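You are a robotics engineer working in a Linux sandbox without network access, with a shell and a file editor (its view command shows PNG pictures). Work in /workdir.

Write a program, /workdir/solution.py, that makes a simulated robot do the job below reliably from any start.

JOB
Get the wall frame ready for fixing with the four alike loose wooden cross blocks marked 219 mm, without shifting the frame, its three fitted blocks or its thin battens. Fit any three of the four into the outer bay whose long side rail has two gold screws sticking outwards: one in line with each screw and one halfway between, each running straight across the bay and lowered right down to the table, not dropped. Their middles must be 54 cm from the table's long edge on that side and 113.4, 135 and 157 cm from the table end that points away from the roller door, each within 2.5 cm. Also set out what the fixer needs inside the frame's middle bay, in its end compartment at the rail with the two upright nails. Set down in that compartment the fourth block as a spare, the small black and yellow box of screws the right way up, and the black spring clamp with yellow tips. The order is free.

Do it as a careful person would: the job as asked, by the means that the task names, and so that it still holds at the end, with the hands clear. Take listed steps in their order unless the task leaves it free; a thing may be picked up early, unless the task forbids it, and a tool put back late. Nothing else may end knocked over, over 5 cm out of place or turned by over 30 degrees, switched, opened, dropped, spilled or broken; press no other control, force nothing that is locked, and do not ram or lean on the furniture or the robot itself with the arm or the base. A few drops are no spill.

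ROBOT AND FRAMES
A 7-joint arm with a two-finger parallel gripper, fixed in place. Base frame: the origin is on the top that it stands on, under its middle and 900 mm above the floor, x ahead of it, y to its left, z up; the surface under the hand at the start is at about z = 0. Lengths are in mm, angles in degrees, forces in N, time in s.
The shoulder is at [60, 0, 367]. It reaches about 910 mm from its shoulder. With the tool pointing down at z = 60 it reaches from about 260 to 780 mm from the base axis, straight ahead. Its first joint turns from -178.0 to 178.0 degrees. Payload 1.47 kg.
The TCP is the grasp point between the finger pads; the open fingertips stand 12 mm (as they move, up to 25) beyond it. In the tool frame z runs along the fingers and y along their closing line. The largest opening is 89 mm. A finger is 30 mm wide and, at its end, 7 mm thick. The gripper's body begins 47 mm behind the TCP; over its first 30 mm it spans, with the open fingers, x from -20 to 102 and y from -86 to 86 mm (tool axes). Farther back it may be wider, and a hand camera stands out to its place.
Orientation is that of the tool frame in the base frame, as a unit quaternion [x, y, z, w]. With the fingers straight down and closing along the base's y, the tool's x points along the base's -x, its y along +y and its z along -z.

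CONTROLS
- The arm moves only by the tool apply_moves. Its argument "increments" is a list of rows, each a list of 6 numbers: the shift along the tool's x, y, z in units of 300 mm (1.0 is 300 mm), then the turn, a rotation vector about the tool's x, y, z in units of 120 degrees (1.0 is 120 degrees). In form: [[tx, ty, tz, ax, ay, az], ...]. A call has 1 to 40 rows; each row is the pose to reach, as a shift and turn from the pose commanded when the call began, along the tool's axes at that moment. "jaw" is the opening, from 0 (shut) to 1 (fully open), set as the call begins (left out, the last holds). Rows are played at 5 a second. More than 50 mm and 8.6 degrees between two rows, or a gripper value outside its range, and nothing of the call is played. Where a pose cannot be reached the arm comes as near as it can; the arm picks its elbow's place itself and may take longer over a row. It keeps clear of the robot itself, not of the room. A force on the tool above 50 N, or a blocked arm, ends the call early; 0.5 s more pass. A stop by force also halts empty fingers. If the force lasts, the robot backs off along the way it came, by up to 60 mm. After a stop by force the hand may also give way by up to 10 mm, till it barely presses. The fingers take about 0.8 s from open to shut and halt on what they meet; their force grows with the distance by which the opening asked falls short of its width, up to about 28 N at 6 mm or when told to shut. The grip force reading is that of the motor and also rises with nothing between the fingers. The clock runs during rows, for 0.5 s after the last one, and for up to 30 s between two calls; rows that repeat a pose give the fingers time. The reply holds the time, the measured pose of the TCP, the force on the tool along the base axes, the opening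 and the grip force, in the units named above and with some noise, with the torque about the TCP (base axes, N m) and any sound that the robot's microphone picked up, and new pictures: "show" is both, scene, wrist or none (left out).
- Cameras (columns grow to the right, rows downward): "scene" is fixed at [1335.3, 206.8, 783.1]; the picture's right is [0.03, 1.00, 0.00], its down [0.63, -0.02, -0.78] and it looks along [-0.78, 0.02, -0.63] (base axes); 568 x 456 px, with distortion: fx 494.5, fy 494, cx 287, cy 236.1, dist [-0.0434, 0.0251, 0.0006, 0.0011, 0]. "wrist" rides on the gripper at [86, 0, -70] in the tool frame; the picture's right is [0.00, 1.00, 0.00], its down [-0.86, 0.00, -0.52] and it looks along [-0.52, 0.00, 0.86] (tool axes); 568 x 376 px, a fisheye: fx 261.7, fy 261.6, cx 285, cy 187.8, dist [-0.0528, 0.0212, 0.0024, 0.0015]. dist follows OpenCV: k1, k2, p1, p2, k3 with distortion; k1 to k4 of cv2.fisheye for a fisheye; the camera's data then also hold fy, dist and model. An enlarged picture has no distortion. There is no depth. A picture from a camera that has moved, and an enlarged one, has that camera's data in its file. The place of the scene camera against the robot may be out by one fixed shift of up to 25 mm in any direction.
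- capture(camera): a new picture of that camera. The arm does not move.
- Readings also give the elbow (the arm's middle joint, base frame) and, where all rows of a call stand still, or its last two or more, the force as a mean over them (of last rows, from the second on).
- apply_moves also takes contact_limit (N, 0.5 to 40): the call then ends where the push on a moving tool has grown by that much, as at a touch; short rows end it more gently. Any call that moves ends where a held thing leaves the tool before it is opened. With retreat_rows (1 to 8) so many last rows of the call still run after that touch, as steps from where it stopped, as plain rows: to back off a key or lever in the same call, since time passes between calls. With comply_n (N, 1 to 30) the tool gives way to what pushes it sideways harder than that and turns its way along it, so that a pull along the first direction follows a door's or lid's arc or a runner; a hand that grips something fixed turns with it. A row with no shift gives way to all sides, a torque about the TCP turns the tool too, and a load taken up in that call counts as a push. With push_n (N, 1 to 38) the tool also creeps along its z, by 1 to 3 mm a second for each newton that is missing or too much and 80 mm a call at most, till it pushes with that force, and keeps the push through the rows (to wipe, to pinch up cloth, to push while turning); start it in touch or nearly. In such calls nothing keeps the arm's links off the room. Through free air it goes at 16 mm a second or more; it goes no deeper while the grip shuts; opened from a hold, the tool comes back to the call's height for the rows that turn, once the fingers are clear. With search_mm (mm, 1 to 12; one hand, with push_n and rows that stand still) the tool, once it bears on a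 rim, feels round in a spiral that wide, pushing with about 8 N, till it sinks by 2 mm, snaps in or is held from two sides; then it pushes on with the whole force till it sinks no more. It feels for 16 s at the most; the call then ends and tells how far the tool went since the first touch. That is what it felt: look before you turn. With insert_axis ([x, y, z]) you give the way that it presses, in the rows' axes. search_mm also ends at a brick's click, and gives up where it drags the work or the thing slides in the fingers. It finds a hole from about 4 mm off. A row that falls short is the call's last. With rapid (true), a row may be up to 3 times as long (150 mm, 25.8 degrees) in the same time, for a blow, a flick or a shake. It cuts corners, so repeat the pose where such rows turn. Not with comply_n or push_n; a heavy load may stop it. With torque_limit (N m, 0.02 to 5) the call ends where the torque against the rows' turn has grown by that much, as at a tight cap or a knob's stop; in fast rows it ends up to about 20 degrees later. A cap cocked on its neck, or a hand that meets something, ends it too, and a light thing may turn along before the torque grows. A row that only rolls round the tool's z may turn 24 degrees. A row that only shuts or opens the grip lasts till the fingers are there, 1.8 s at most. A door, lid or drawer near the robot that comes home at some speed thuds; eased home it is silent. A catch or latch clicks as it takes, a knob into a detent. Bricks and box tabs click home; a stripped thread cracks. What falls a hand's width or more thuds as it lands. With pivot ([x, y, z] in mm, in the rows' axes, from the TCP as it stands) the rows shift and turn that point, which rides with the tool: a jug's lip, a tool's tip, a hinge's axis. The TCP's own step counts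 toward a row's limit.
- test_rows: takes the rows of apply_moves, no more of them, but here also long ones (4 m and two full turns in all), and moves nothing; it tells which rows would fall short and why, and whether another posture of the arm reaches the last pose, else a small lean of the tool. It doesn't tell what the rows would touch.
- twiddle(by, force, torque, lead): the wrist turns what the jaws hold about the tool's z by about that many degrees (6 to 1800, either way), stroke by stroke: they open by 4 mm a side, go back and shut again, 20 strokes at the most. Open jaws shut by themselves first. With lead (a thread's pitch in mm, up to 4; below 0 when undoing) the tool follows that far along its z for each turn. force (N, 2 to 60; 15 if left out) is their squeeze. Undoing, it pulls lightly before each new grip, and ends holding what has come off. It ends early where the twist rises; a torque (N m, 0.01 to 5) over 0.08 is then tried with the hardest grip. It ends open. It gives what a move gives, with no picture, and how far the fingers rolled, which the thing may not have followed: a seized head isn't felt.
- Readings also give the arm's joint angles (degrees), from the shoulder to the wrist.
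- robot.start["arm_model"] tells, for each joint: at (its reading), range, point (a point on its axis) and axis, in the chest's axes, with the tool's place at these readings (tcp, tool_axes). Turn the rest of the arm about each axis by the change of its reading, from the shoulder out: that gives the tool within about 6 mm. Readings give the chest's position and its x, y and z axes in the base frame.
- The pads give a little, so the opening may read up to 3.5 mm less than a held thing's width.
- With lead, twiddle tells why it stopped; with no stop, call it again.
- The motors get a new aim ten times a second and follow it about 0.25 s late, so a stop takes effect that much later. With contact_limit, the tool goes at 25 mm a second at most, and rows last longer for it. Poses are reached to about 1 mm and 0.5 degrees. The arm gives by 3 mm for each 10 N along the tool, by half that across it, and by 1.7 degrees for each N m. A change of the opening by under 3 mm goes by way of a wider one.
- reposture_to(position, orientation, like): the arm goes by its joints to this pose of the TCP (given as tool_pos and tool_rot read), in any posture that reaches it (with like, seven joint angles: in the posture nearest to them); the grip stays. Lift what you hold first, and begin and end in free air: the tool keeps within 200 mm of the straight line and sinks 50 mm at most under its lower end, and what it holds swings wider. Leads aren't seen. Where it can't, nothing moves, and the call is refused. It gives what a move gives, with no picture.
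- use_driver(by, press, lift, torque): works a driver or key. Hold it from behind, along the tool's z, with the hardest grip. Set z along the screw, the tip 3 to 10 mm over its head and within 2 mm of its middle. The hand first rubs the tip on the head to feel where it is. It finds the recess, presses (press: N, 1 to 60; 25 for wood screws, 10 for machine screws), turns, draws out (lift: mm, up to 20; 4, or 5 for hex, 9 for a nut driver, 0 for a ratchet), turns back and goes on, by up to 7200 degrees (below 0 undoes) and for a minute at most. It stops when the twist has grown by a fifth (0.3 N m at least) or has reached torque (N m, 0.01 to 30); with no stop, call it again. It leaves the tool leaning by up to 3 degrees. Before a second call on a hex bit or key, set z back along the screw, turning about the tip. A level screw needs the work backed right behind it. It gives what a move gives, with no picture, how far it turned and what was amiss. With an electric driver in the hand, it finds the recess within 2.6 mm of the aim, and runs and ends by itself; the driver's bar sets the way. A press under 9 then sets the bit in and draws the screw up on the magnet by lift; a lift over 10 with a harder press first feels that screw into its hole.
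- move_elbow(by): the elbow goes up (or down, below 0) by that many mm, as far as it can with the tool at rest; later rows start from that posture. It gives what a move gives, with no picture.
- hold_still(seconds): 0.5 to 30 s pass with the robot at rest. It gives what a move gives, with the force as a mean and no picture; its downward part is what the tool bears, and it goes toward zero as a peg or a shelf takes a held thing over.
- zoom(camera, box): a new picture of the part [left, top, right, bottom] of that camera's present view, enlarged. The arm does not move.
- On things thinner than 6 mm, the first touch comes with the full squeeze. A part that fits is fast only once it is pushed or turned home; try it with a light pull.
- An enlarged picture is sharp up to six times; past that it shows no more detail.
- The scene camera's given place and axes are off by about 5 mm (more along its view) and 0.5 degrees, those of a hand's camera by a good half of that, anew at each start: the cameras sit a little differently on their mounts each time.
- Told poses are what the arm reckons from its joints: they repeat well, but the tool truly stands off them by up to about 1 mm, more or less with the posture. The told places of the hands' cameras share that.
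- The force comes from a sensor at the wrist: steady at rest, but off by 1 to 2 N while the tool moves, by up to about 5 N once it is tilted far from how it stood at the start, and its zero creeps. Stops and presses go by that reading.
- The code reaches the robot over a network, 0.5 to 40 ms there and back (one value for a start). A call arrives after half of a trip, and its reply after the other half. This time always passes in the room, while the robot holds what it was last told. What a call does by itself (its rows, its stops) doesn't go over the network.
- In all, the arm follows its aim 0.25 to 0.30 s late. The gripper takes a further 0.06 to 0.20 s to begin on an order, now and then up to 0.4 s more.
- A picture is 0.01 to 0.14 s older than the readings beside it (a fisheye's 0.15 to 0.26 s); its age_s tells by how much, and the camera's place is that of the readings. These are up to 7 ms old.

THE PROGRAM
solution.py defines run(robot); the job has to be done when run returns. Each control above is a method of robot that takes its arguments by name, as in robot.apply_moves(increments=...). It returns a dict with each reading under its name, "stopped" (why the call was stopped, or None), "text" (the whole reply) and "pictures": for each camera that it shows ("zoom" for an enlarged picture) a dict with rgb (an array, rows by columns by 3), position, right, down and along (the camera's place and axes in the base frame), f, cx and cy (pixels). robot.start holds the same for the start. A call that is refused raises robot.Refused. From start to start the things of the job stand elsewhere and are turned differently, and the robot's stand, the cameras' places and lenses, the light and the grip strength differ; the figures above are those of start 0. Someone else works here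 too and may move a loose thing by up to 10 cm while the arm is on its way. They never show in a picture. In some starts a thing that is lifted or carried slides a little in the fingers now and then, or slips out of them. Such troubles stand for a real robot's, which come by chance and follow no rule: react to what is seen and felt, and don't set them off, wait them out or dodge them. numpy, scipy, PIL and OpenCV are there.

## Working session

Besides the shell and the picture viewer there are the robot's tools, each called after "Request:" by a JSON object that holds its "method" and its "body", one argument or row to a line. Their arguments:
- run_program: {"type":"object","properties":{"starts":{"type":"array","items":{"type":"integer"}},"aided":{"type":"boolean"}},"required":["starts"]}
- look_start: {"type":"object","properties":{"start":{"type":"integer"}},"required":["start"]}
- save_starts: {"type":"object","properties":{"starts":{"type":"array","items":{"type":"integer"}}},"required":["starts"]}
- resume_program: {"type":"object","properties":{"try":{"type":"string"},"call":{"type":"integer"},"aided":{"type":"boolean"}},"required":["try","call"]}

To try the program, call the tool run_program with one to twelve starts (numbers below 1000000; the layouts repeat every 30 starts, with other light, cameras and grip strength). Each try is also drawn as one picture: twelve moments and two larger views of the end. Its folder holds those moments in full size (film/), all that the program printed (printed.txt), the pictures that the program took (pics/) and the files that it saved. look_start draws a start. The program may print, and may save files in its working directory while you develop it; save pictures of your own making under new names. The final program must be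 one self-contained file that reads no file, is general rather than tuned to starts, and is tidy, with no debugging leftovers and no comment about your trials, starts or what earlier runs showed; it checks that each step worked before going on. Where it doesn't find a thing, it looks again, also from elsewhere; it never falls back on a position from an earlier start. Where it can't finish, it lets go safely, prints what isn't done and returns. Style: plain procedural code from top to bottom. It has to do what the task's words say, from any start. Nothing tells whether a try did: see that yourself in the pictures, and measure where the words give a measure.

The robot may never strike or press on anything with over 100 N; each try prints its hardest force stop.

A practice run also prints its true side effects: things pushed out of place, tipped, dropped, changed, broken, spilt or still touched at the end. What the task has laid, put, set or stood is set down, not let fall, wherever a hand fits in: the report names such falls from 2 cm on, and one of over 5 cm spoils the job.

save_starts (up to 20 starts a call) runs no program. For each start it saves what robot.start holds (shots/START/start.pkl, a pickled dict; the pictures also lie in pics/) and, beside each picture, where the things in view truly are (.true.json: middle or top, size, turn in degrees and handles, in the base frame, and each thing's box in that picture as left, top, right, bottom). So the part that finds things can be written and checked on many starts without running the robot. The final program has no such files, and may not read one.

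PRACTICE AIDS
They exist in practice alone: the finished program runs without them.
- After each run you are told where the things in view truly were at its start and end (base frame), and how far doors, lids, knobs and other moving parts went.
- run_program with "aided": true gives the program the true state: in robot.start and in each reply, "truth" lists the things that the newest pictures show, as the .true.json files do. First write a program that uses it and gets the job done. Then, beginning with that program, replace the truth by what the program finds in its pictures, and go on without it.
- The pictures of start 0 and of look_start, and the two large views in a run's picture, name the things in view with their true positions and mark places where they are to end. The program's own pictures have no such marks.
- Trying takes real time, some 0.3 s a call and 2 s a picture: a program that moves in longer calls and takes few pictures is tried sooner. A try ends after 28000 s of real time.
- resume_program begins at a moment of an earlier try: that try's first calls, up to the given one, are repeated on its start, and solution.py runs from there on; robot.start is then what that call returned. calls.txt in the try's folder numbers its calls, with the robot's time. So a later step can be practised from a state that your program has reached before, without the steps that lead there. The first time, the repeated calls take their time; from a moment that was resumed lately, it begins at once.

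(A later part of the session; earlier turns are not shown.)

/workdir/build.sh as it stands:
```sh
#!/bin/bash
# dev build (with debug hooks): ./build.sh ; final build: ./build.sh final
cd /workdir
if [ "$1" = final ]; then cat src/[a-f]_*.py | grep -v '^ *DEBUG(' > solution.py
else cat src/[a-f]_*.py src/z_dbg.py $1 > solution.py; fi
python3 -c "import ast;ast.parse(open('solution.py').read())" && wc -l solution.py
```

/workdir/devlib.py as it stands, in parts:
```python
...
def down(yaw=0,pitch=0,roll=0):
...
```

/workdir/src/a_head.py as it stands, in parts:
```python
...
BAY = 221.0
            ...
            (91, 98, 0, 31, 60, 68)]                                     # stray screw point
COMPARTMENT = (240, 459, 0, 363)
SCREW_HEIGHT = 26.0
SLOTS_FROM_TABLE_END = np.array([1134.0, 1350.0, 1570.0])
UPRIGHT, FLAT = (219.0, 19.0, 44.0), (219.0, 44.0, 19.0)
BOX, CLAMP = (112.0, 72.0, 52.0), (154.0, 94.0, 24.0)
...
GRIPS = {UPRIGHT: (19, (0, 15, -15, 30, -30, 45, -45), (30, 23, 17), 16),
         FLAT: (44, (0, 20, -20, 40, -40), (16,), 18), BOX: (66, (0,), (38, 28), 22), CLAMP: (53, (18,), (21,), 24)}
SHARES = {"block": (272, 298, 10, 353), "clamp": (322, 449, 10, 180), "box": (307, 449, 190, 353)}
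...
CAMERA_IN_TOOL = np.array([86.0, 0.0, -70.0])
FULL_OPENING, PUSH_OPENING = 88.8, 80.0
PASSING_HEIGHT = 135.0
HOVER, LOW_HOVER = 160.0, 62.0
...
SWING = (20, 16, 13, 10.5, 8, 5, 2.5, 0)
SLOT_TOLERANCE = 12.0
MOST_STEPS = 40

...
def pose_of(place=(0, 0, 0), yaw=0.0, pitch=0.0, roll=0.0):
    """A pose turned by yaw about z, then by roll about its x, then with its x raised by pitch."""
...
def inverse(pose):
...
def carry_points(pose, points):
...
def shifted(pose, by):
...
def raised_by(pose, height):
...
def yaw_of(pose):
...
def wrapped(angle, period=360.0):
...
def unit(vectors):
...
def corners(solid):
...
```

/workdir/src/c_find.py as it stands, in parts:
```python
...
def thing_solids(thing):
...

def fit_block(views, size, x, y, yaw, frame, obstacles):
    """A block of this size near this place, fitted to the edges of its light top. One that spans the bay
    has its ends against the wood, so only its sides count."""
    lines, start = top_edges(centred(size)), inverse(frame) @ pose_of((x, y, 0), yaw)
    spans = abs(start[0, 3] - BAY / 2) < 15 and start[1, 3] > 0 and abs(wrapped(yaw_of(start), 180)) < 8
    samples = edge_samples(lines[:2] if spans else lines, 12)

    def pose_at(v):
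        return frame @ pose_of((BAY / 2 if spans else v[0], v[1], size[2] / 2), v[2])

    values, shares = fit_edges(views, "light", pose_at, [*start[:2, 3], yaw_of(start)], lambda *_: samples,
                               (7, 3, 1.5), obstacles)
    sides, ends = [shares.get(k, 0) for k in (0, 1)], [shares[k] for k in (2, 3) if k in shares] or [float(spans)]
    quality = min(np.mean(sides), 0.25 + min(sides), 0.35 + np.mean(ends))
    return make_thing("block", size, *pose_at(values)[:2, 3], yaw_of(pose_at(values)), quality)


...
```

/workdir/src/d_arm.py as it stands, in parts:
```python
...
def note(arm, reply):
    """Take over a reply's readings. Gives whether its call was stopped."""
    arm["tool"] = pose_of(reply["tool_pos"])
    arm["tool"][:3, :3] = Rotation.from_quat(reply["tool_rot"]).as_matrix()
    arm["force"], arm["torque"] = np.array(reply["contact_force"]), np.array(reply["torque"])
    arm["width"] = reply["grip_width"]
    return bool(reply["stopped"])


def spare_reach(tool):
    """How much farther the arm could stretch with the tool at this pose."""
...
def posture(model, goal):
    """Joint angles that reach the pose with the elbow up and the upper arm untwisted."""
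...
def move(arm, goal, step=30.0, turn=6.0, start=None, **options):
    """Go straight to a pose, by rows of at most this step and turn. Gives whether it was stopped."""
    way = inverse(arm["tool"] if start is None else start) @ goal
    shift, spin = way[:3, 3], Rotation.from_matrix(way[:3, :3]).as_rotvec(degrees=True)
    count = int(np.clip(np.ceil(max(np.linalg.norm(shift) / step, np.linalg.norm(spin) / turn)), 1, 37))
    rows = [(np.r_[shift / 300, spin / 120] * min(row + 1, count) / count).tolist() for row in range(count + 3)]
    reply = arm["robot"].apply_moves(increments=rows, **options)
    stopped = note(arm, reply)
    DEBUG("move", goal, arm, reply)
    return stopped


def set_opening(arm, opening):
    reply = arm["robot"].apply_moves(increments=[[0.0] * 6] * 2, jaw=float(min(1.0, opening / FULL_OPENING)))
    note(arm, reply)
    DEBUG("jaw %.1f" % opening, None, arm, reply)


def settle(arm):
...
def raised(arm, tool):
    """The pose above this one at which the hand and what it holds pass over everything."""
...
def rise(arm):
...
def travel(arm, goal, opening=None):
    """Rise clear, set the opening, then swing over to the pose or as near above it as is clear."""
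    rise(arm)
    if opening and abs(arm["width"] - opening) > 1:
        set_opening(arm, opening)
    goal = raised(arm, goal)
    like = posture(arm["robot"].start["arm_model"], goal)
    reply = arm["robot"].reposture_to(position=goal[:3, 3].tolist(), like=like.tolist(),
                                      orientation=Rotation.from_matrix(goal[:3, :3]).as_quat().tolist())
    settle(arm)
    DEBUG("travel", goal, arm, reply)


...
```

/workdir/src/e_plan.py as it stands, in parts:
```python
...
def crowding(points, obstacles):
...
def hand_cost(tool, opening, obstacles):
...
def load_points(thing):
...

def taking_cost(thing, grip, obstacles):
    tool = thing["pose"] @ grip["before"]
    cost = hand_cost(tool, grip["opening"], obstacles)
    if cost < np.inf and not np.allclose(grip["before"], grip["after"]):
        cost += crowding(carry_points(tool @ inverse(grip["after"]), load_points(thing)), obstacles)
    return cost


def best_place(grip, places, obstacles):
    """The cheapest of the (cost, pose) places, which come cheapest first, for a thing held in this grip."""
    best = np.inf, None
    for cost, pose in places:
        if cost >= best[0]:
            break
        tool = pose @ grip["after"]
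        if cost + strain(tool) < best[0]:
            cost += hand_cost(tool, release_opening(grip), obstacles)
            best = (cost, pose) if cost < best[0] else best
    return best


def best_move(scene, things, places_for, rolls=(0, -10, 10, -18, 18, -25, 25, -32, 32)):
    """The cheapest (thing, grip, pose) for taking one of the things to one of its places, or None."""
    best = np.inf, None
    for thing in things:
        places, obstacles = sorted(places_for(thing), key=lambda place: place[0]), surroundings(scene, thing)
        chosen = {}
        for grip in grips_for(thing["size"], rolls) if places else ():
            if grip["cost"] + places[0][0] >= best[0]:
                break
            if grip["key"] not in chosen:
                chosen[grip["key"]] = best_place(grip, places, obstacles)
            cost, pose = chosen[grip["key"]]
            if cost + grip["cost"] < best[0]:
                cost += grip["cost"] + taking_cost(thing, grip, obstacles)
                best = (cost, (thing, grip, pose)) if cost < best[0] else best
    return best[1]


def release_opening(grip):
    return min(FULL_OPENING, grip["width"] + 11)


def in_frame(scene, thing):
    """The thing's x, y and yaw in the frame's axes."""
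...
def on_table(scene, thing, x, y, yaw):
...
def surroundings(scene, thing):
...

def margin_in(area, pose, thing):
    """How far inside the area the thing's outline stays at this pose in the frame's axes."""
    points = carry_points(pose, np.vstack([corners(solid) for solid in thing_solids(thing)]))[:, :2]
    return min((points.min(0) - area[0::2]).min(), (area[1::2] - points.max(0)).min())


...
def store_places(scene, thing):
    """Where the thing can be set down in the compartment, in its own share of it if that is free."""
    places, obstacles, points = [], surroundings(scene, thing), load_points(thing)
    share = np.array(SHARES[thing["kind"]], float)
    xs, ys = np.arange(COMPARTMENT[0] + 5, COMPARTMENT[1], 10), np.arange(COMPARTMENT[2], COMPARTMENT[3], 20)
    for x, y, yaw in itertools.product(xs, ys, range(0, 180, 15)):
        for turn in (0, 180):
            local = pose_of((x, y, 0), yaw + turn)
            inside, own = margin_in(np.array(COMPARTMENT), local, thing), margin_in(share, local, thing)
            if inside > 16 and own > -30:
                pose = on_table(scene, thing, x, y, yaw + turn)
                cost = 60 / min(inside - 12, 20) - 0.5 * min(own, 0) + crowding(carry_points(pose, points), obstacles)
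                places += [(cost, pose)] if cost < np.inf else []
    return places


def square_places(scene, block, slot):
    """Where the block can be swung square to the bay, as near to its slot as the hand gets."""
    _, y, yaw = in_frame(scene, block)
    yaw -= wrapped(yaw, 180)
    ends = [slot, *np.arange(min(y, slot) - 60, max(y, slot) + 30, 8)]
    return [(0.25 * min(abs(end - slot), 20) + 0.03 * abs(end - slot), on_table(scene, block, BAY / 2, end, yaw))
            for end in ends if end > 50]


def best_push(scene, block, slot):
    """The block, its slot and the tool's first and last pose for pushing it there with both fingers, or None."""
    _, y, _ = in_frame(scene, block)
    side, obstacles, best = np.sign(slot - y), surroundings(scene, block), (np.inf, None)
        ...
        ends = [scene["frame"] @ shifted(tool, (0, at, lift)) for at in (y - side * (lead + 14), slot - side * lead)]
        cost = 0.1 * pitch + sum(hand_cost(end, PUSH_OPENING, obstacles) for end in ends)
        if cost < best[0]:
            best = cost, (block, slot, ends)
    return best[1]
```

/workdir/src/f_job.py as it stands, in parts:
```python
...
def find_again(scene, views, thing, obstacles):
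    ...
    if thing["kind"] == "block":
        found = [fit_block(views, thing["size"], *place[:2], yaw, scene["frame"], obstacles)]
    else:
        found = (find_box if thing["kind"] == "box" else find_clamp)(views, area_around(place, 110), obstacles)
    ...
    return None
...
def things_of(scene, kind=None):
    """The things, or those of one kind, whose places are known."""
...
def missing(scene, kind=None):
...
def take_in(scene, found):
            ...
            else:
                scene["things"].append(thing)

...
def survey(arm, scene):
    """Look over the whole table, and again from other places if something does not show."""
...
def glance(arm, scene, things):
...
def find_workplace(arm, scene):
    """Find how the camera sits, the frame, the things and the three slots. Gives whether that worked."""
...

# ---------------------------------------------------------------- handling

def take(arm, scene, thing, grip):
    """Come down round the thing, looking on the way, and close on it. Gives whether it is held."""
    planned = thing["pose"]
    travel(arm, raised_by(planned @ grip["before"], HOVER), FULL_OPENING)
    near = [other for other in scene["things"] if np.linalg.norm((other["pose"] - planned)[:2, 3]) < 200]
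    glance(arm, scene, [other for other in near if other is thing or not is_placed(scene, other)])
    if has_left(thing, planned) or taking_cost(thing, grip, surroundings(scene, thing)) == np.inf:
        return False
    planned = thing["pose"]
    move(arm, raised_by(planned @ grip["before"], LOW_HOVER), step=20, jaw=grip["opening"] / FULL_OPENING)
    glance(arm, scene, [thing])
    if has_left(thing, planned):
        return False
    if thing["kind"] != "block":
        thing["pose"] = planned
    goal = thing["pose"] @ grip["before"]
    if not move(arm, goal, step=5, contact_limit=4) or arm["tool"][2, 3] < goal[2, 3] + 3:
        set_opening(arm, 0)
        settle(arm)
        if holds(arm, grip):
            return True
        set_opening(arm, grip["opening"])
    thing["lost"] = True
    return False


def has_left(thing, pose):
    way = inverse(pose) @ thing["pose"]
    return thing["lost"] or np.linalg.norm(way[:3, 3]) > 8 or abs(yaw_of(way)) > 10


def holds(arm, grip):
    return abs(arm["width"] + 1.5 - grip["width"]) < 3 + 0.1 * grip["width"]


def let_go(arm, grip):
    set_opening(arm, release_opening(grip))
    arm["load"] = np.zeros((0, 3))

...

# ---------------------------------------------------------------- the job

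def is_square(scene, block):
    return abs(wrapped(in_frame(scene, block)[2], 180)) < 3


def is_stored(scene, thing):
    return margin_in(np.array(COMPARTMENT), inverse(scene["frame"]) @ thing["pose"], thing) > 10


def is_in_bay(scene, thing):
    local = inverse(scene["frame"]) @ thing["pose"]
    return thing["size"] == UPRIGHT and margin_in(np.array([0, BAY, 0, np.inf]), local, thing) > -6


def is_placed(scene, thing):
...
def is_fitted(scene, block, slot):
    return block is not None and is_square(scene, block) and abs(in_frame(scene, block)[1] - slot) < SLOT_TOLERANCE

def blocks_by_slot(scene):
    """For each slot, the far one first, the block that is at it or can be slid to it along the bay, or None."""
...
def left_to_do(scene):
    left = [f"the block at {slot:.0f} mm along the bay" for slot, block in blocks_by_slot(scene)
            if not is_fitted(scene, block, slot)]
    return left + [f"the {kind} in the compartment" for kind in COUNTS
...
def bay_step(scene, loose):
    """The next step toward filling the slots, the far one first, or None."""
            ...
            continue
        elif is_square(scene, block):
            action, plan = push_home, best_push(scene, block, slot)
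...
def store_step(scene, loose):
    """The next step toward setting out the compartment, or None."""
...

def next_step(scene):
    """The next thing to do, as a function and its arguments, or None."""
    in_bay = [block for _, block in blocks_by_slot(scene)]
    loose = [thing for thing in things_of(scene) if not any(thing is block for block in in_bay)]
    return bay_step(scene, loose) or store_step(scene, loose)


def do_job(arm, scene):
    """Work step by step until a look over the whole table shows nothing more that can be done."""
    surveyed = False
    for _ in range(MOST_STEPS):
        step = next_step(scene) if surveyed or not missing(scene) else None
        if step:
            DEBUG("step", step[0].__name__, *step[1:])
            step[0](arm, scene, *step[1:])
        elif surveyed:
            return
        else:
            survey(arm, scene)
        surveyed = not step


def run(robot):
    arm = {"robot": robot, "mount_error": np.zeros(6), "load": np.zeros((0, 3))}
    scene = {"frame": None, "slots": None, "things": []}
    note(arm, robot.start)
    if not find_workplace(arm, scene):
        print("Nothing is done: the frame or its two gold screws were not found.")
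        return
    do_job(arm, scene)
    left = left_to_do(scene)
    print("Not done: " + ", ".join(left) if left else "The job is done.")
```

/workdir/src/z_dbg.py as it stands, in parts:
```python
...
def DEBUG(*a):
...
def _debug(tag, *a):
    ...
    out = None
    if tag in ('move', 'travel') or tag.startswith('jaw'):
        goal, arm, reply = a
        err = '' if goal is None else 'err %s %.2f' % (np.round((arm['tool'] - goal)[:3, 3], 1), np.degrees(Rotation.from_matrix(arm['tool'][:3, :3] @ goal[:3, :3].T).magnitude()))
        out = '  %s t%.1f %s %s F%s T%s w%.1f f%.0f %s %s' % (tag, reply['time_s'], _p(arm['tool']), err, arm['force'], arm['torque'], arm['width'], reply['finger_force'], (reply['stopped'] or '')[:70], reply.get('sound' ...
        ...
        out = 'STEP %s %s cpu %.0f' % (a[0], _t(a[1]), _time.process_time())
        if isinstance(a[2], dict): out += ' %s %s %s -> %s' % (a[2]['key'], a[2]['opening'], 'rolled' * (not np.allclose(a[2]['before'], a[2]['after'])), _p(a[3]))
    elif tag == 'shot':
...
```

```bash
cd /workdir && python3 - <<'EOF'
import re
def sub(path, old, new, count=1):
    s=open(path).read()
    assert s.count(old)>=1, (path, old)
    open(path,'w').write(s.replace(old,new,count))

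sub('src/a_head.py','BOX: (66, (0,), (38, 28), 22), CLAMP: (53, (18,), (21,), 24)}','BOX: (72, (0,), (38, 28), 17), CLAMP: (58, (18,), (21,), 20)}')

# finder: a known block may be confirmed by its sides alone
sub('src/c_find.py','''def fit_block(views, size, x, y, yaw, frame, obstacles):
    """A block of this size near this place, fitted to the edges of its light top. One that spans the bay
    has its ends against the wood, so only its sides count."""''','''def fit_block(views, size, x, y, yaw, frame, obstacles, known=False):
    """A block of this size near this place, fitted to the edges of its light top. The sides are enough for one
    that spans the bay, with its ends against the wood, or for a known one whose ends are out of sight."""''')
sub('src/c_find.py','''    sides, ends = [shares.get(k, 0) for k in (0, 1)], [shares[k] for k in (2, 3) if k in shares] or [float(spans)]
''','''    sides = [shares.get(k, 0) for k in (0, 1)]
    ends = [shares[k] for k in (2, 3) if k in shares] or [float(spans or known)]
''')
sub('src/f_job.py','scene["frame"], obstacles)]\n    else:','scene["frame"], obstacles, known=True)]\n    else:')

# travel falls back on straight rows
sub('src/d_arm.py','''    like = posture(arm["robot"].start["arm_model"], goal)
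    reply = arm["robot"].reposture_to(position=goal[:3, 3].tolist(), like=like.tolist(),
                                      orientation=Rotation.from_matrix(goal[:3, :3]).as_quat().tolist())
    settle(arm)
    DEBUG("travel", goal, arm, reply)
''','''    robot = arm["robot"]
    try:
        robot.reposture_to(position=goal[:3, 3].tolist(), like=posture(robot.start["arm_model"], goal).tolist(),
                           orientation=Rotation.from_matrix(goal[:3, :3]).as_quat().tolist())
    except robot.Refused:
        DEBUG("refused", goal)
        move(arm, goal)
    settle(arm)
    DEBUG("travel", goal, arm)
''')
sub('src/d_arm.py','''    reply = arm["robot"].apply_moves(increments=rows, **options)
    stopped = note(arm, reply)
    DEBUG("move", goal, arm, reply)
    return stopped
''','''    stopped = note(arm, arm["robot"].apply_moves(increments=rows, **options))
    DEBUG("move", goal, arm)
    return stopped
''')
sub('src/d_arm.py','''    reply = arm["robot"].apply_moves(increments=[[0.0] * 6] * 2, jaw=float(min(1.0, opening / FULL_OPENING)))
    note(arm, reply)
    DEBUG("jaw %.1f" % opening, None, arm, reply)
''','''    note(arm, arm["robot"].apply_moves(increments=[[0.0] * 6] * 2, jaw=float(min(1.0, opening / FULL_OPENING))))
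    DEBUG("jaw %.1f" % opening, None, arm)
''')
sub('src/d_arm.py','''    arm["force"], arm["torque"] = np.array(reply["contact_force"]), np.array(reply["torque"])
    arm["width"] = reply["grip_width"]
''','''    arm["force"], arm["width"] = np.array(reply["contact_force"]), reply["grip_width"]
    DEBUG("reply", arm, reply)
''')
sub('src/z_dbg.py','''    if tag in ('move', 'travel') or tag.startswith('jaw'):
        goal, arm, reply = a
''','''    if tag == 'reply':
        a[0]['reply'] = a[1]; a[0]['torque'] = np.array(a[1]['torque'])
    elif tag in ('move', 'travel') or tag.startswith('jaw'):
        goal, arm = a; reply = arm['reply']
''')

# failure memory
sub('src/e_plan.py','''            cost, pose = chosen[grip["key"]]
''','''            cost, pose = chosen[grip["key"]]
            cost += 4 * thing.get("failed", []).count(grip["key"])
''')

s=open('src/f_job.py').read()
a=s.index('# ---------------------------------------------------------------- handling')
b=s.index('# ---------------------------------------------------------------- the job')
s=s[:a]+'''# ---------------------------------------------------------------- handling

def has_left(thing, pose):
    way = inverse(pose) @ thing["pose"]
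    return thing["lost"] or np.linalg.norm(way[:3, 3]) > 8 or abs(yaw_of(way)) > 10


def take(arm, scene, thing, grip):
    """Come down round the thing, looking on the way, and close on it. Gives whether it is held."""
    planned = thing["pose"]
    travel(arm, raised_by(planned @ grip["before"], HOVER), FULL_OPENING)
    near = [other for other in scene["things"] if np.linalg.norm((other["pose"] - planned)[:2, 3]) < 200]
    glance(arm, scene, [other for other in near if other is thing or not is_placed(scene, other)])
    if has_left(thing, planned) or taking_cost(thing, grip, surroundings(scene, thing)) == np.inf:
        return False
    planned = thing["pose"]
    move(arm, raised_by(planned @ grip["before"], LOW_HOVER), step=20, jaw=grip["opening"] / FULL_OPENING)
    glance(arm, scene, [thing])
    if has_left(thing, planned):
        return False
    if thing["kind"] != "block":
        thing["pose"] = planned
    goal = thing["pose"] @ grip["before"]
    move(arm, goal, step=5, contact_limit=TOUCH)
    if arm["tool"][2, 3] < goal[2, 3] + 3:
        set_opening(arm, 0)
        settle(arm)
        if abs(arm["width"] - grip["width"]) < 3 + 0.1 * grip["width"]:
            arm["load"] = carry_points(inverse(grip["after"]), load_points(thing))
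            return True
        set_opening(arm, grip["opening"])
    thing["lost"] = True
    return False


def still_holds(arm):
    if arm["width"] < 8:
        arm["load"] = NO_LOAD
    return len(arm["load"]) > 0


def let_go(arm):
    set_opening(arm, arm["width"] + RELEASE_PLAY)
    arm["load"] = NO_LOAD


def set_down(arm, goal, steepest=38):
    """Lower the held thing until the table bears it, pressing it level if it has tipped in the fingers.
    Gives whether it got there, rather than onto something higher."""
    move(arm, raised_by(goal, 7), step=10, contact_limit=TOUCH)
    if still_holds(arm) and arm["tool"][2, 3] < goal[2, 3] + steepest:
        move(arm, raised_by(goal, -5), step=1.0, contact_limit=PRESS)
    return still_holds(arm) and arm["tool"][2, 3] < goal[2, 3] + 14


def check_from_above(arm, scene, thing, pose):
    """Draw the hand back and see where the thing really is. Gives whether it is where it was meant to be."""
    thing["pose"] = pose
    move(arm, raised_by(arm["tool"], HOVER), step=20)
    set_opening(arm, FULL_OPENING)
    glance(arm, scene, [thing])
    return not thing["lost"]


def bring(arm, scene, thing, grip, place):
    """Carry the thing to this place and set it down there, or back where it was if it does not go down."""
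    if not take(arm, scene, thing, grip):
        return False
    DEBUG("shot", arm)
    rise(arm)
    DEBUG("shot", arm)
    if still_holds(arm):
        travel(arm, place @ grip["after"])
    DEBUG("shot", arm)
    if still_holds(arm) and set_down(arm, place @ grip["after"]):
        let_go(arm)
        return check_from_above(arm, scene, thing, place)
    if still_holds(arm):
        travel(arm, thing["pose"] @ grip["after"])
        set_down(arm, thing["pose"] @ grip["after"], steepest=np.inf)
        let_go(arm)
    thing["lost"] = True
    return False


def square_up(arm, scene, block, grip, place):
    """Swing a block that stands aslant in the bay square to it, giving way to the rail and the stud."""
    if not take(arm, scene, block, grip):
        return False
    across, slant = scene["frame"][:3, 0], wrapped(yaw_of(block["pose"]) - yaw_of(place))
    aim = raised_by(arm["tool"], 2)
    move(arm, aim)
    settle(arm)
    rest, aside = arm["force"], 0.0
    for yaw in [angle for angle in SWING if angle < abs(slant)]:
        for _ in range(4):
            goal = shifted(place, aside * across + (0, 0, 2)) @ pose_of(yaw=np.sign(slant) * yaw) @ grip["after"]
            move(arm, goal, step=8, turn=2.5, start=aim)
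            if not still_holds(arm):
                block["lost"] = True
                return False
            aim, push = goal, (arm["force"] - rest) @ across
            DEBUG("swing", yaw, aside, push, arm["force"] - rest, arm["torque"])
            if abs(push) < 1.5:
                break
            aside += np.sign(push) * (0.25 + 0.15 * abs(push))
    move(arm, raised_by(aim, -7), step=1.0, start=aim, contact_limit=PRESS)
    let_go(arm)
    return check_from_above(arm, scene, block, place)


def push_home(arm, scene, block, push, place):
    """Slide a block that stands square in the bay along it to this place."""
    travel(arm, push["start"], PUSH_OPENING)
    if move(arm, push["start"], step=10, contact_limit=TOUCH):
        block["lost"] = True
        return False
    move(arm, push["end"], step=5, contact_limit=2 * TOUCH)
    move(arm, shifted(arm["tool"], 10 * unit((push["start"] - push["end"])[:3, 3])))
    return check_from_above(arm, scene, block, place)


def stand_clear(arm):
    """Set down whatever is still held, and lift the hand clear."""
    if still_holds(arm):
        move(arm, raised_by(arm["tool"], -arm["tool"][2, 3]), step=10, contact_limit=TOUCH)
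        let_go(arm)
    rise(arm)


'''+s[b:]
open('src/f_job.py','w').write(s)

sub('src/e_plan.py','''    """The block, its slot and the tool's first and last pose for pushing it there with both fingers, or None."""''','''    """The cheapest (block, push, pose) for sliding the block to its slot with both fingers, or None."""''')
sub('src/e_plan.py','''        cost = 0.1 * pitch + sum(hand_cost(end, PUSH_OPENING, obstacles) for end in ends)
        if cost < best[0]:
            best = cost, (block, slot, ends)
''','''        push = {"start": ends[0], "end": ends[1], "key": (pitch, yaw)}
        cost = 0.1 * pitch + distrust(block, push) + sum(hand_cost(end, PUSH_OPENING, obstacles) for end in ends)
        if cost < best[0]:
            best = cost, (block, push, on_table(scene, block, BAY / 2, slot, 0))
''')
sub('src/e_plan.py','''            cost += 4 * thing.get("failed", []).count(grip["key"])
''','''            cost += distrust(thing, grip)
''')
sub('src/e_plan.py','''def taking_cost(''','''def distrust(thing, way):
    """The cost of a grip or push that has failed on this thing before."""
    return 3 * thing["failed"].count(way["key"])


def taking_cost(''')
sub('src/e_plan.py','''def release_opening(grip):
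    return min(FULL_OPENING, grip["width"] + 11)


''','')
sub('src/e_plan.py','release_opening(grip)','grip["width"] + RELEASE_PLAY')
sub('src/a_head.py','FULL_OPENING, PUSH_OPENING = 88.8, 80.0\n','FULL_OPENING, PUSH_OPENING, RELEASE_PLAY = 88.8, 80.0, 11.0\nTOUCH, PRESS = 4.0, 10.0\nNO_LOAD = np.zeros((0, 3))\n')
sub('src/f_job.py','scene["things"].append(thing)','scene["things"].append(dict(thing, failed=[]))')

s=open('src/f_job.py').read()
a=s.index('def next_step(scene):')
s=s[:a]+'''def next_step(scene):
    """The next thing to do as (action, thing, way, place), or None. What has strayed into the bay comes first."""
    assigned = [block for _, block in blocks_by_slot(scene)]
    loose = [thing for thing in things_of(scene) if not any(thing is block for block in assigned)]
    strays = [thing for thing in loose if margin_in_bay(scene, thing) > -30]
    return (store_step(scene, strays) or (strays and bay_step(scene, strays))
            or bay_step(scene, loose) or store_step(scene, loose))


def do_job(arm, scene):
    """Work step by step until a look over the whole table shows nothing more that can be done."""
    surveyed = False
    for _ in range(MOST_STEPS):
        step = next_step(scene) if surveyed or not missing(scene) else None
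        if step:
            action, thing, way, place = step
            DEBUG("step", action.__name__, thing, way, place)
            if not action(arm, scene, thing, way, place):
                thing["failed"].append(way["key"])
        elif surveyed:
            return
        else:
            survey(arm, scene)
        surveyed = not step


def run(robot):
    arm = {"robot": robot, "mount_error": np.zeros(6), "load": NO_LOAD}
    scene = {"frame": None, "slots": None, "things": []}
    note(arm, robot.start)
    try:
        if find_workplace(arm, scene):
            do_job(arm, scene)
    except robot.Refused as refusal:
        print("The robot refused a call:", refusal)
    stand_clear(arm)
    if scene["slots"] is None:
        print("Nothing is done: the frame or its two gold screws were not found.")
    elif left_to_do(scene):
        print("Not done:", ", ".join(left_to_do(scene)))
    else:
        print("The job is done.")
'''
open('src/f_job.py','w').write(s)
sub('src/f_job.py','''def is_in_bay(scene, thing):
    local = inverse(scene["frame"]) @ thing["pose"]
    return thing["size"] == UPRIGHT and margin_in(np.array([0, BAY, 0, np.inf]), local, thing) > -6
''','''def is_across_bay(scene, thing):
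    """Whether it is an upright block in the bay that is square to it or can be swung square."""
    return thing["size"] == UPRIGHT and slant_of(scene, thing) < 45 and margin_in(scene, OUTER_BAY, thing) > -6
''')
sub('src/f_job.py','''def is_square(scene, block):
    return abs(wrapped(in_frame(scene, block)[2], 180)) < 3
''','''def slant_of(scene, block):
    return abs(wrapped(in_frame(scene, block)[2], 180))
''')
sub('src/f_job.py','''    return margin_in(np.array(COMPARTMENT), inverse(scene["frame"]) @ thing["pose"], thing) > 10''','''    return margin_in(scene, COMPARTMENT, thing) > 10''')
sub('src/f_job.py','is_in_bay(','is_across_bay(',9)
sub('src/f_job.py','margin_in_bay(scene, thing)','margin_in(scene, OUTER_BAY, thing)')
sub('src/f_job.py','''    return block is not None and is_square(scene, block) and abs(in_frame(scene, block)[1] - slot) < SLOT_TOLERANCE''','''    return slant_of(scene, block) < SQUARE and abs(in_frame(scene, block)[1] - slot) < SLOT_TOLERANCE''')
sub('src/f_job.py','elif is_square(scene, block):','elif slant_of(scene, block) < SQUARE:')
sub('src/f_job.py','''            if not is_fitted(scene, block, slot)]''','''            if block is None or block["lost"] or not is_fitted(scene, block, slot)]''')
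sub('src/a_head.py','SLOT_TOLERANCE = 12.0\n','SLOT_TOLERANCE, SQUARE = 12.0, 3.0\n')
sub('src/a_head.py','COMPARTMENT = (240, 459, 0, 363)\n','OUTER_BAY, COMPARTMENT = (0, BAY, 0, 560), (240, 459, 0, 363)\n')
sub('src/e_plan.py','''def margin_in(area, pose, thing):
    """How far inside the area the thing's outline stays at this pose in the frame's axes."""
    points = carry_points(pose, np.vstack([corners(solid) for solid in thing_solids(thing)]))[:, :2]
''','''def margin_in(scene, area, thing):
    """How far the thing's outline stays inside this area of the frame."""
    outline = np.vstack([corners(solid) for solid in thing_solids(thing)])
    points = carry_points(inverse(scene["frame"]) @ thing["pose"], outline)[:, :2]
''')
sub('src/e_plan.py','''    share = np.array(SHARES[thing["kind"]], float)
    xs, ys = np.arange(COMPARTMENT[0] + 5, COMPARTMENT[1], 10), np.arange(COMPARTMENT[2], COMPARTMENT[3], 20)
    for x, y, yaw in itertools.product(xs, ys, range(0, 180, 15)):
        for turn in (0, 180):
            local = pose_of((x, y, 0), yaw + turn)
            inside, own = margin_in(np.array(COMPARTMENT), local, thing), margin_in(share, local, thing)
            if inside > 16 and own > -30:
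                pose = on_table(scene, thing, x, y, yaw + turn)
                cost = 60 / min(inside - 12, 20) - 0.5 * min(own, 0) + crowding(carry_points(pose, points), obstacles)
                places += [(cost, pose)] if cost < np.inf else []
''','''    xs, ys = np.arange(COMPARTMENT[0] + 5, COMPARTMENT[1], 10), np.arange(COMPARTMENT[2], COMPARTMENT[3], 20)
    for x, y, yaw in itertools.product(xs, ys, range(0, 360, 15)):
        pose = on_table(scene, thing, x, y, yaw)
        inside, own = (margin_in(scene, area, dict(thing, pose=pose)) for area in (COMPARTMENT, SHARES[thing["kind"]]))
        if inside > 16 and own > -30:
            cost = 60 / min(inside - 12, 20) - 0.5 * min(own, 0) + crowding(carry_points(pose, points), obstacles)
            places += [(cost, pose)] if cost < np.inf else []
''')
sub('src/z_dbg.py',"if isinstance(a[2], dict): out +=","if 'before' in a[2]: out +=")
EOF
./build.sh; cat t_plan.py
```

```text
1222 solution.py
import time,sys
exec(open('solution.py').read())
from dat import *
def DEBUG(*a): pass
def world(s):
    T=truth(s); F=pose_of((315.5,T['y0']-50.5,0))
    th=[make_thing('block',UPRIGHT,*b['centre'][:2],b['yaw']) for b in T['blocks']]
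    th.append(make_thing('box',BOX,*T['box']['centre'][:2],T['box']['yaw']))
    c=T['clamp']; p=carry_points(pose_of(c['centre'],c['yaw']),(0,-23,0)); th.append(make_thing('clamp',CLAMP,*p[:2],c['yaw']))
    return dict(frame=F,slots=np.array([54.5,270.5,490.5]),things=th)
if __name__=='__main__':
  for s in map(int,sys.argv[1:]):
    sc=world(s); print('start',s,sc['frame'][1,3])
    for _ in range(16):
        t=time.time(); st=next_step(sc); t=time.time()-t
        if not st: break
        th=st[1]; ob=surroundings(sc,th)
        if st[0] is push_home:
            print('  push',np.round(in_frame(sc,th)),[round(spare_reach(e)) for e in st[3]],'%.1fs'%t); th['pose']=on_table(sc,th,BAY/2,st[2],0)
        else:
            g=st[2]; a=th['pose']@g['before']; b=st[3]@g['after']; src=_p(th['pose']); th['pose']=st[3]
            print(' ',st[0].__name__,th['kind'],src,'->',np.round(in_frame(sc,th)),g['key'],'roll'*(not np.allclose(g['before'],g['after'])),'clr %.1f %.1f reach %.0f %.0f'%(clearance(carry_points(a,hand_points(g['opening'])),ob),clearance(carry_points(b,hand_points(release_opening(g))),ob),spare_reach(a),spare_reach(b)),'%.1fs'%t)
    print('  left',left_to_do(sc))
```

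```bash
cd /workdir && python3 - <<'EOF'
def sub(path, old, new, count=1):
    s=open(path).read()
    assert s.count(old)>=1, (path, old)
    open(path,'w').write(s.replace(old,new,count))
sub('src/a_head.py','(0, BAY, 0, 560)','(0, BAY, 0, 700)')
sub('src/e_plan.py','''def square_places(''','''def place_back(scene, thing, grip):
    """A pose for the held thing about where it was taken from, with room for the hand to let go."""
    obstacles, points, places = surroundings(scene, thing), load_points(thing), []
    for by in sorted(itertools.product(range(-60, 61, 15), repeat=2), key=np.linalg.norm):
        pose = shifted(thing["pose"], (*by, 0))
        places.append((0.05 * np.linalg.norm(by) + crowding(carry_points(pose, points), obstacles), pose))
    _, pose = best_place(grip, places, obstacles)
    return thing["pose"] if pose is None else pose


def square_places(''')
sub('src/e_plan.py','for by in sorted(itertools.product(range(-60, 61, 15), repeat=2), key=np.linalg.norm):','for by in itertools.product(range(-60, 61, 15), repeat=2):')
sub('src/e_plan.py','_, pose = best_place(grip, places, obstacles)\n    return thing','_, pose = best_place(grip, sorted(places, key=lambda place: place[0]), obstacles)\n    return thing')
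sub('src/f_job.py','''        travel(arm, thing["pose"] @ grip["after"])
        set_down(arm, thing["pose"] @ grip["after"], steepest=np.inf)
''','''        thing["pose"] = place_back(scene, thing, grip)
        travel(arm, thing["pose"] @ grip["after"])
        set_down(arm, thing["pose"] @ grip["after"], steepest=np.inf)
''')
s=open('t_plan.py').read()
s=s.replace("things=th)","things=[dict(t,failed=[]) for t in th])").replace("[round(spare_reach(e)) for e in st[3]]","[round(spare_reach(st[2][e])) for e in ('start','end')]").replace("th['pose']=on_table(sc,th,BAY/2,st[2],0)","th['pose']=st[3]").replace("release_opening(g)","g['width']+RELEASE_PLAY")
open('t_plan.py','w').write(s)
EOF
./build.sh; nproc; seq 0 29 | xargs -P 8 -n 1 sh -c 'python3 t_plan.py $0 > v/plan_$0.txt 2>&1'; cat v/plan_6.txt; grep -h left v/plan_*.txt | sort | uniq -c; grep -hE "box|clamp" v/plan_*.txt | grep -oE "clr [-0-9. ]+" | sort -k2 -n | head -4;  grep -hE "box|clamp" v/plan_*.txt | grep -oE "clr [-0-9. ]+" | sort -k3 -n | head -4
```

```text
1233 solution.py
2
start 6 129.5
  bring block (629.0 -109.0 22.0|0.0) -> [110. 470.  33.] (0, 30, 18, 0)  clr 15.0 15.0 reach 204 78 9.1s
  square_up block (426.0 600.0 22.0|33.0) -> [110. 490.   0.] (0, 30, 26, 0)  clr 15.0 15.0 reach 100 43 1.3s
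  bring block (661.0 -285.0 22.0|-42.0) -> [110. 266.  33.] (0, 30, 10, 0)  clr 15.0 15.0 reach 93 217 6.6s
  square_up block (426.0 395.0 22.0|33.0) -> [110. 270.   0.] (0, 30, 0, 0)  clr 15.0 15.0 reach 179 176 0.1s
  bring block (620.0 -180.0 22.0|0.0) -> [110.  80.  33.] (0, 30, 0, 0)  clr 15.0 15.0 reach 130 294 6.6s
  square_up block (426.0 209.0 22.0|33.0) -> [110. 106.   0.] (0, 30, 0, 0)  clr 15.0 15.0 reach 294 280 3.3s
  push [110. 106.   0.] [254, 289] 0.1s
  bring box (420.0 -310.0 26.0|0.0) -> [365. 240.   0.] (0, 38, 26, 0)  clr 14.0 15.0 reach 297 71 4.4s
  bring clamp (373.4 -169.9 12.0|-70.0) -> [375. 100.  90.] (18, 21, 0, 0)  clr 15.0 15.0 reach 339 40 3.5s
  bring block (709.0 80.0 22.0|0.0) -> [285. 160.  90.] (0, 17, 0, 0) roll clr 2.9 15.0 reach 68 107 11.8s
  left []
     30   left []
clr 14.0 15.0 
clr 15.0 12.4 
clr 15.0 12.4 
clr 15.0 12.4 
clr 15.0 12.4 
clr 15.0 12.4 
clr 15.0 12.4 
clr 15.0 12.4 
```

```bash
cd /workdir && cat > x_fault.py <<'EOF'

import os as _os, re as _re
_S = {'n': 0, 'plan': {}, 'now': None}
_PLANS = {(757, 79): {1: ('slide', 22), 3: ('slide', -22)}, (618, 78): {1: ('tilt', 12), 4: ('tilt', -15), 2: ('slide', 10)},
          (745, 96): {1: ('lift', 30), 5: ('lift', 30)}, (686, 144): {1: ('way', 0.5)}, (760, 84): {2: ('way', 1.0)},
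          (753, 54): {4: ('way', 0.5), 6: ('way', 0.6)}, (609, 54): {1: ('way', 0.75)}, (701, 42): {3: ('lift', 100), 5: ('way', 0.3)}}
_take, _move, _travel, _rise, _bring, _run = take, move, travel, rise, bring, run
def bring(arm, scene, thing, grip, place):
    _S['n'] += 1; _S['now'] = _S['plan'].get(_S['n'])
    if _S['now']: DEBUG('FAULT', _S['now'])
    r = _bring(arm, scene, thing, grip, place); _S['now'] = None
    return r
def _drop(arm):
    _S['now'] = None
    set_opening(arm, arm['width'] + 6); set_opening(arm, 0); settle(arm)
def move(arm, goal, step=30.0, turn=6.0, start=None, **o):
    f = _S['now']
    if f and step == 5 and f[0] in ('slide', 'tilt'):
        goal = goal @ (pose_of((f[1], 0, 0)) if f[0] == 'slide' else pose_of((0, 0, 0), 0, f[1])); _S['now'] = None
    return _move(arm, goal, step, turn, start, **o)
def rise(arm):
    f = _S['now']
    if f and f[0] == 'lift' and len(arm['load']):
        _move(arm, raised_by(arm['tool'], f[1])); _drop(arm); return
    _rise(arm)
def travel(arm, goal, opening=None):
    f = _S['now']
    if f and f[0] == 'way' and len(arm['load']):
        g = raised(arm, goal); way = inverse(arm['tool']) @ g
        part = np.eye(4); part[:3, 3] = way[:3, 3] * f[1]; part[:3, :3] = Rotation.from_rotvec(Rotation.from_matrix(way[:3, :3]).as_rotvec() * f[1]).as_matrix()
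        _travel(arm, arm['tool'] @ part); _drop(arm); return
    _travel(arm, goal, opening)
_fw = find_workplace
def find_workplace(arm, scene):
    r = _fw(arm, scene)
    for k, v in _PLANS.items():
        if any(np.linalg.norm(t['pose'][:2, 3] - k) < 4 for t in scene['things']): _S['plan'] = v
    DEBUG('PLAN', _S['plan'])
    return r
EOF
./build.sh x_fault.py
```

```text
1272 solution.py
```

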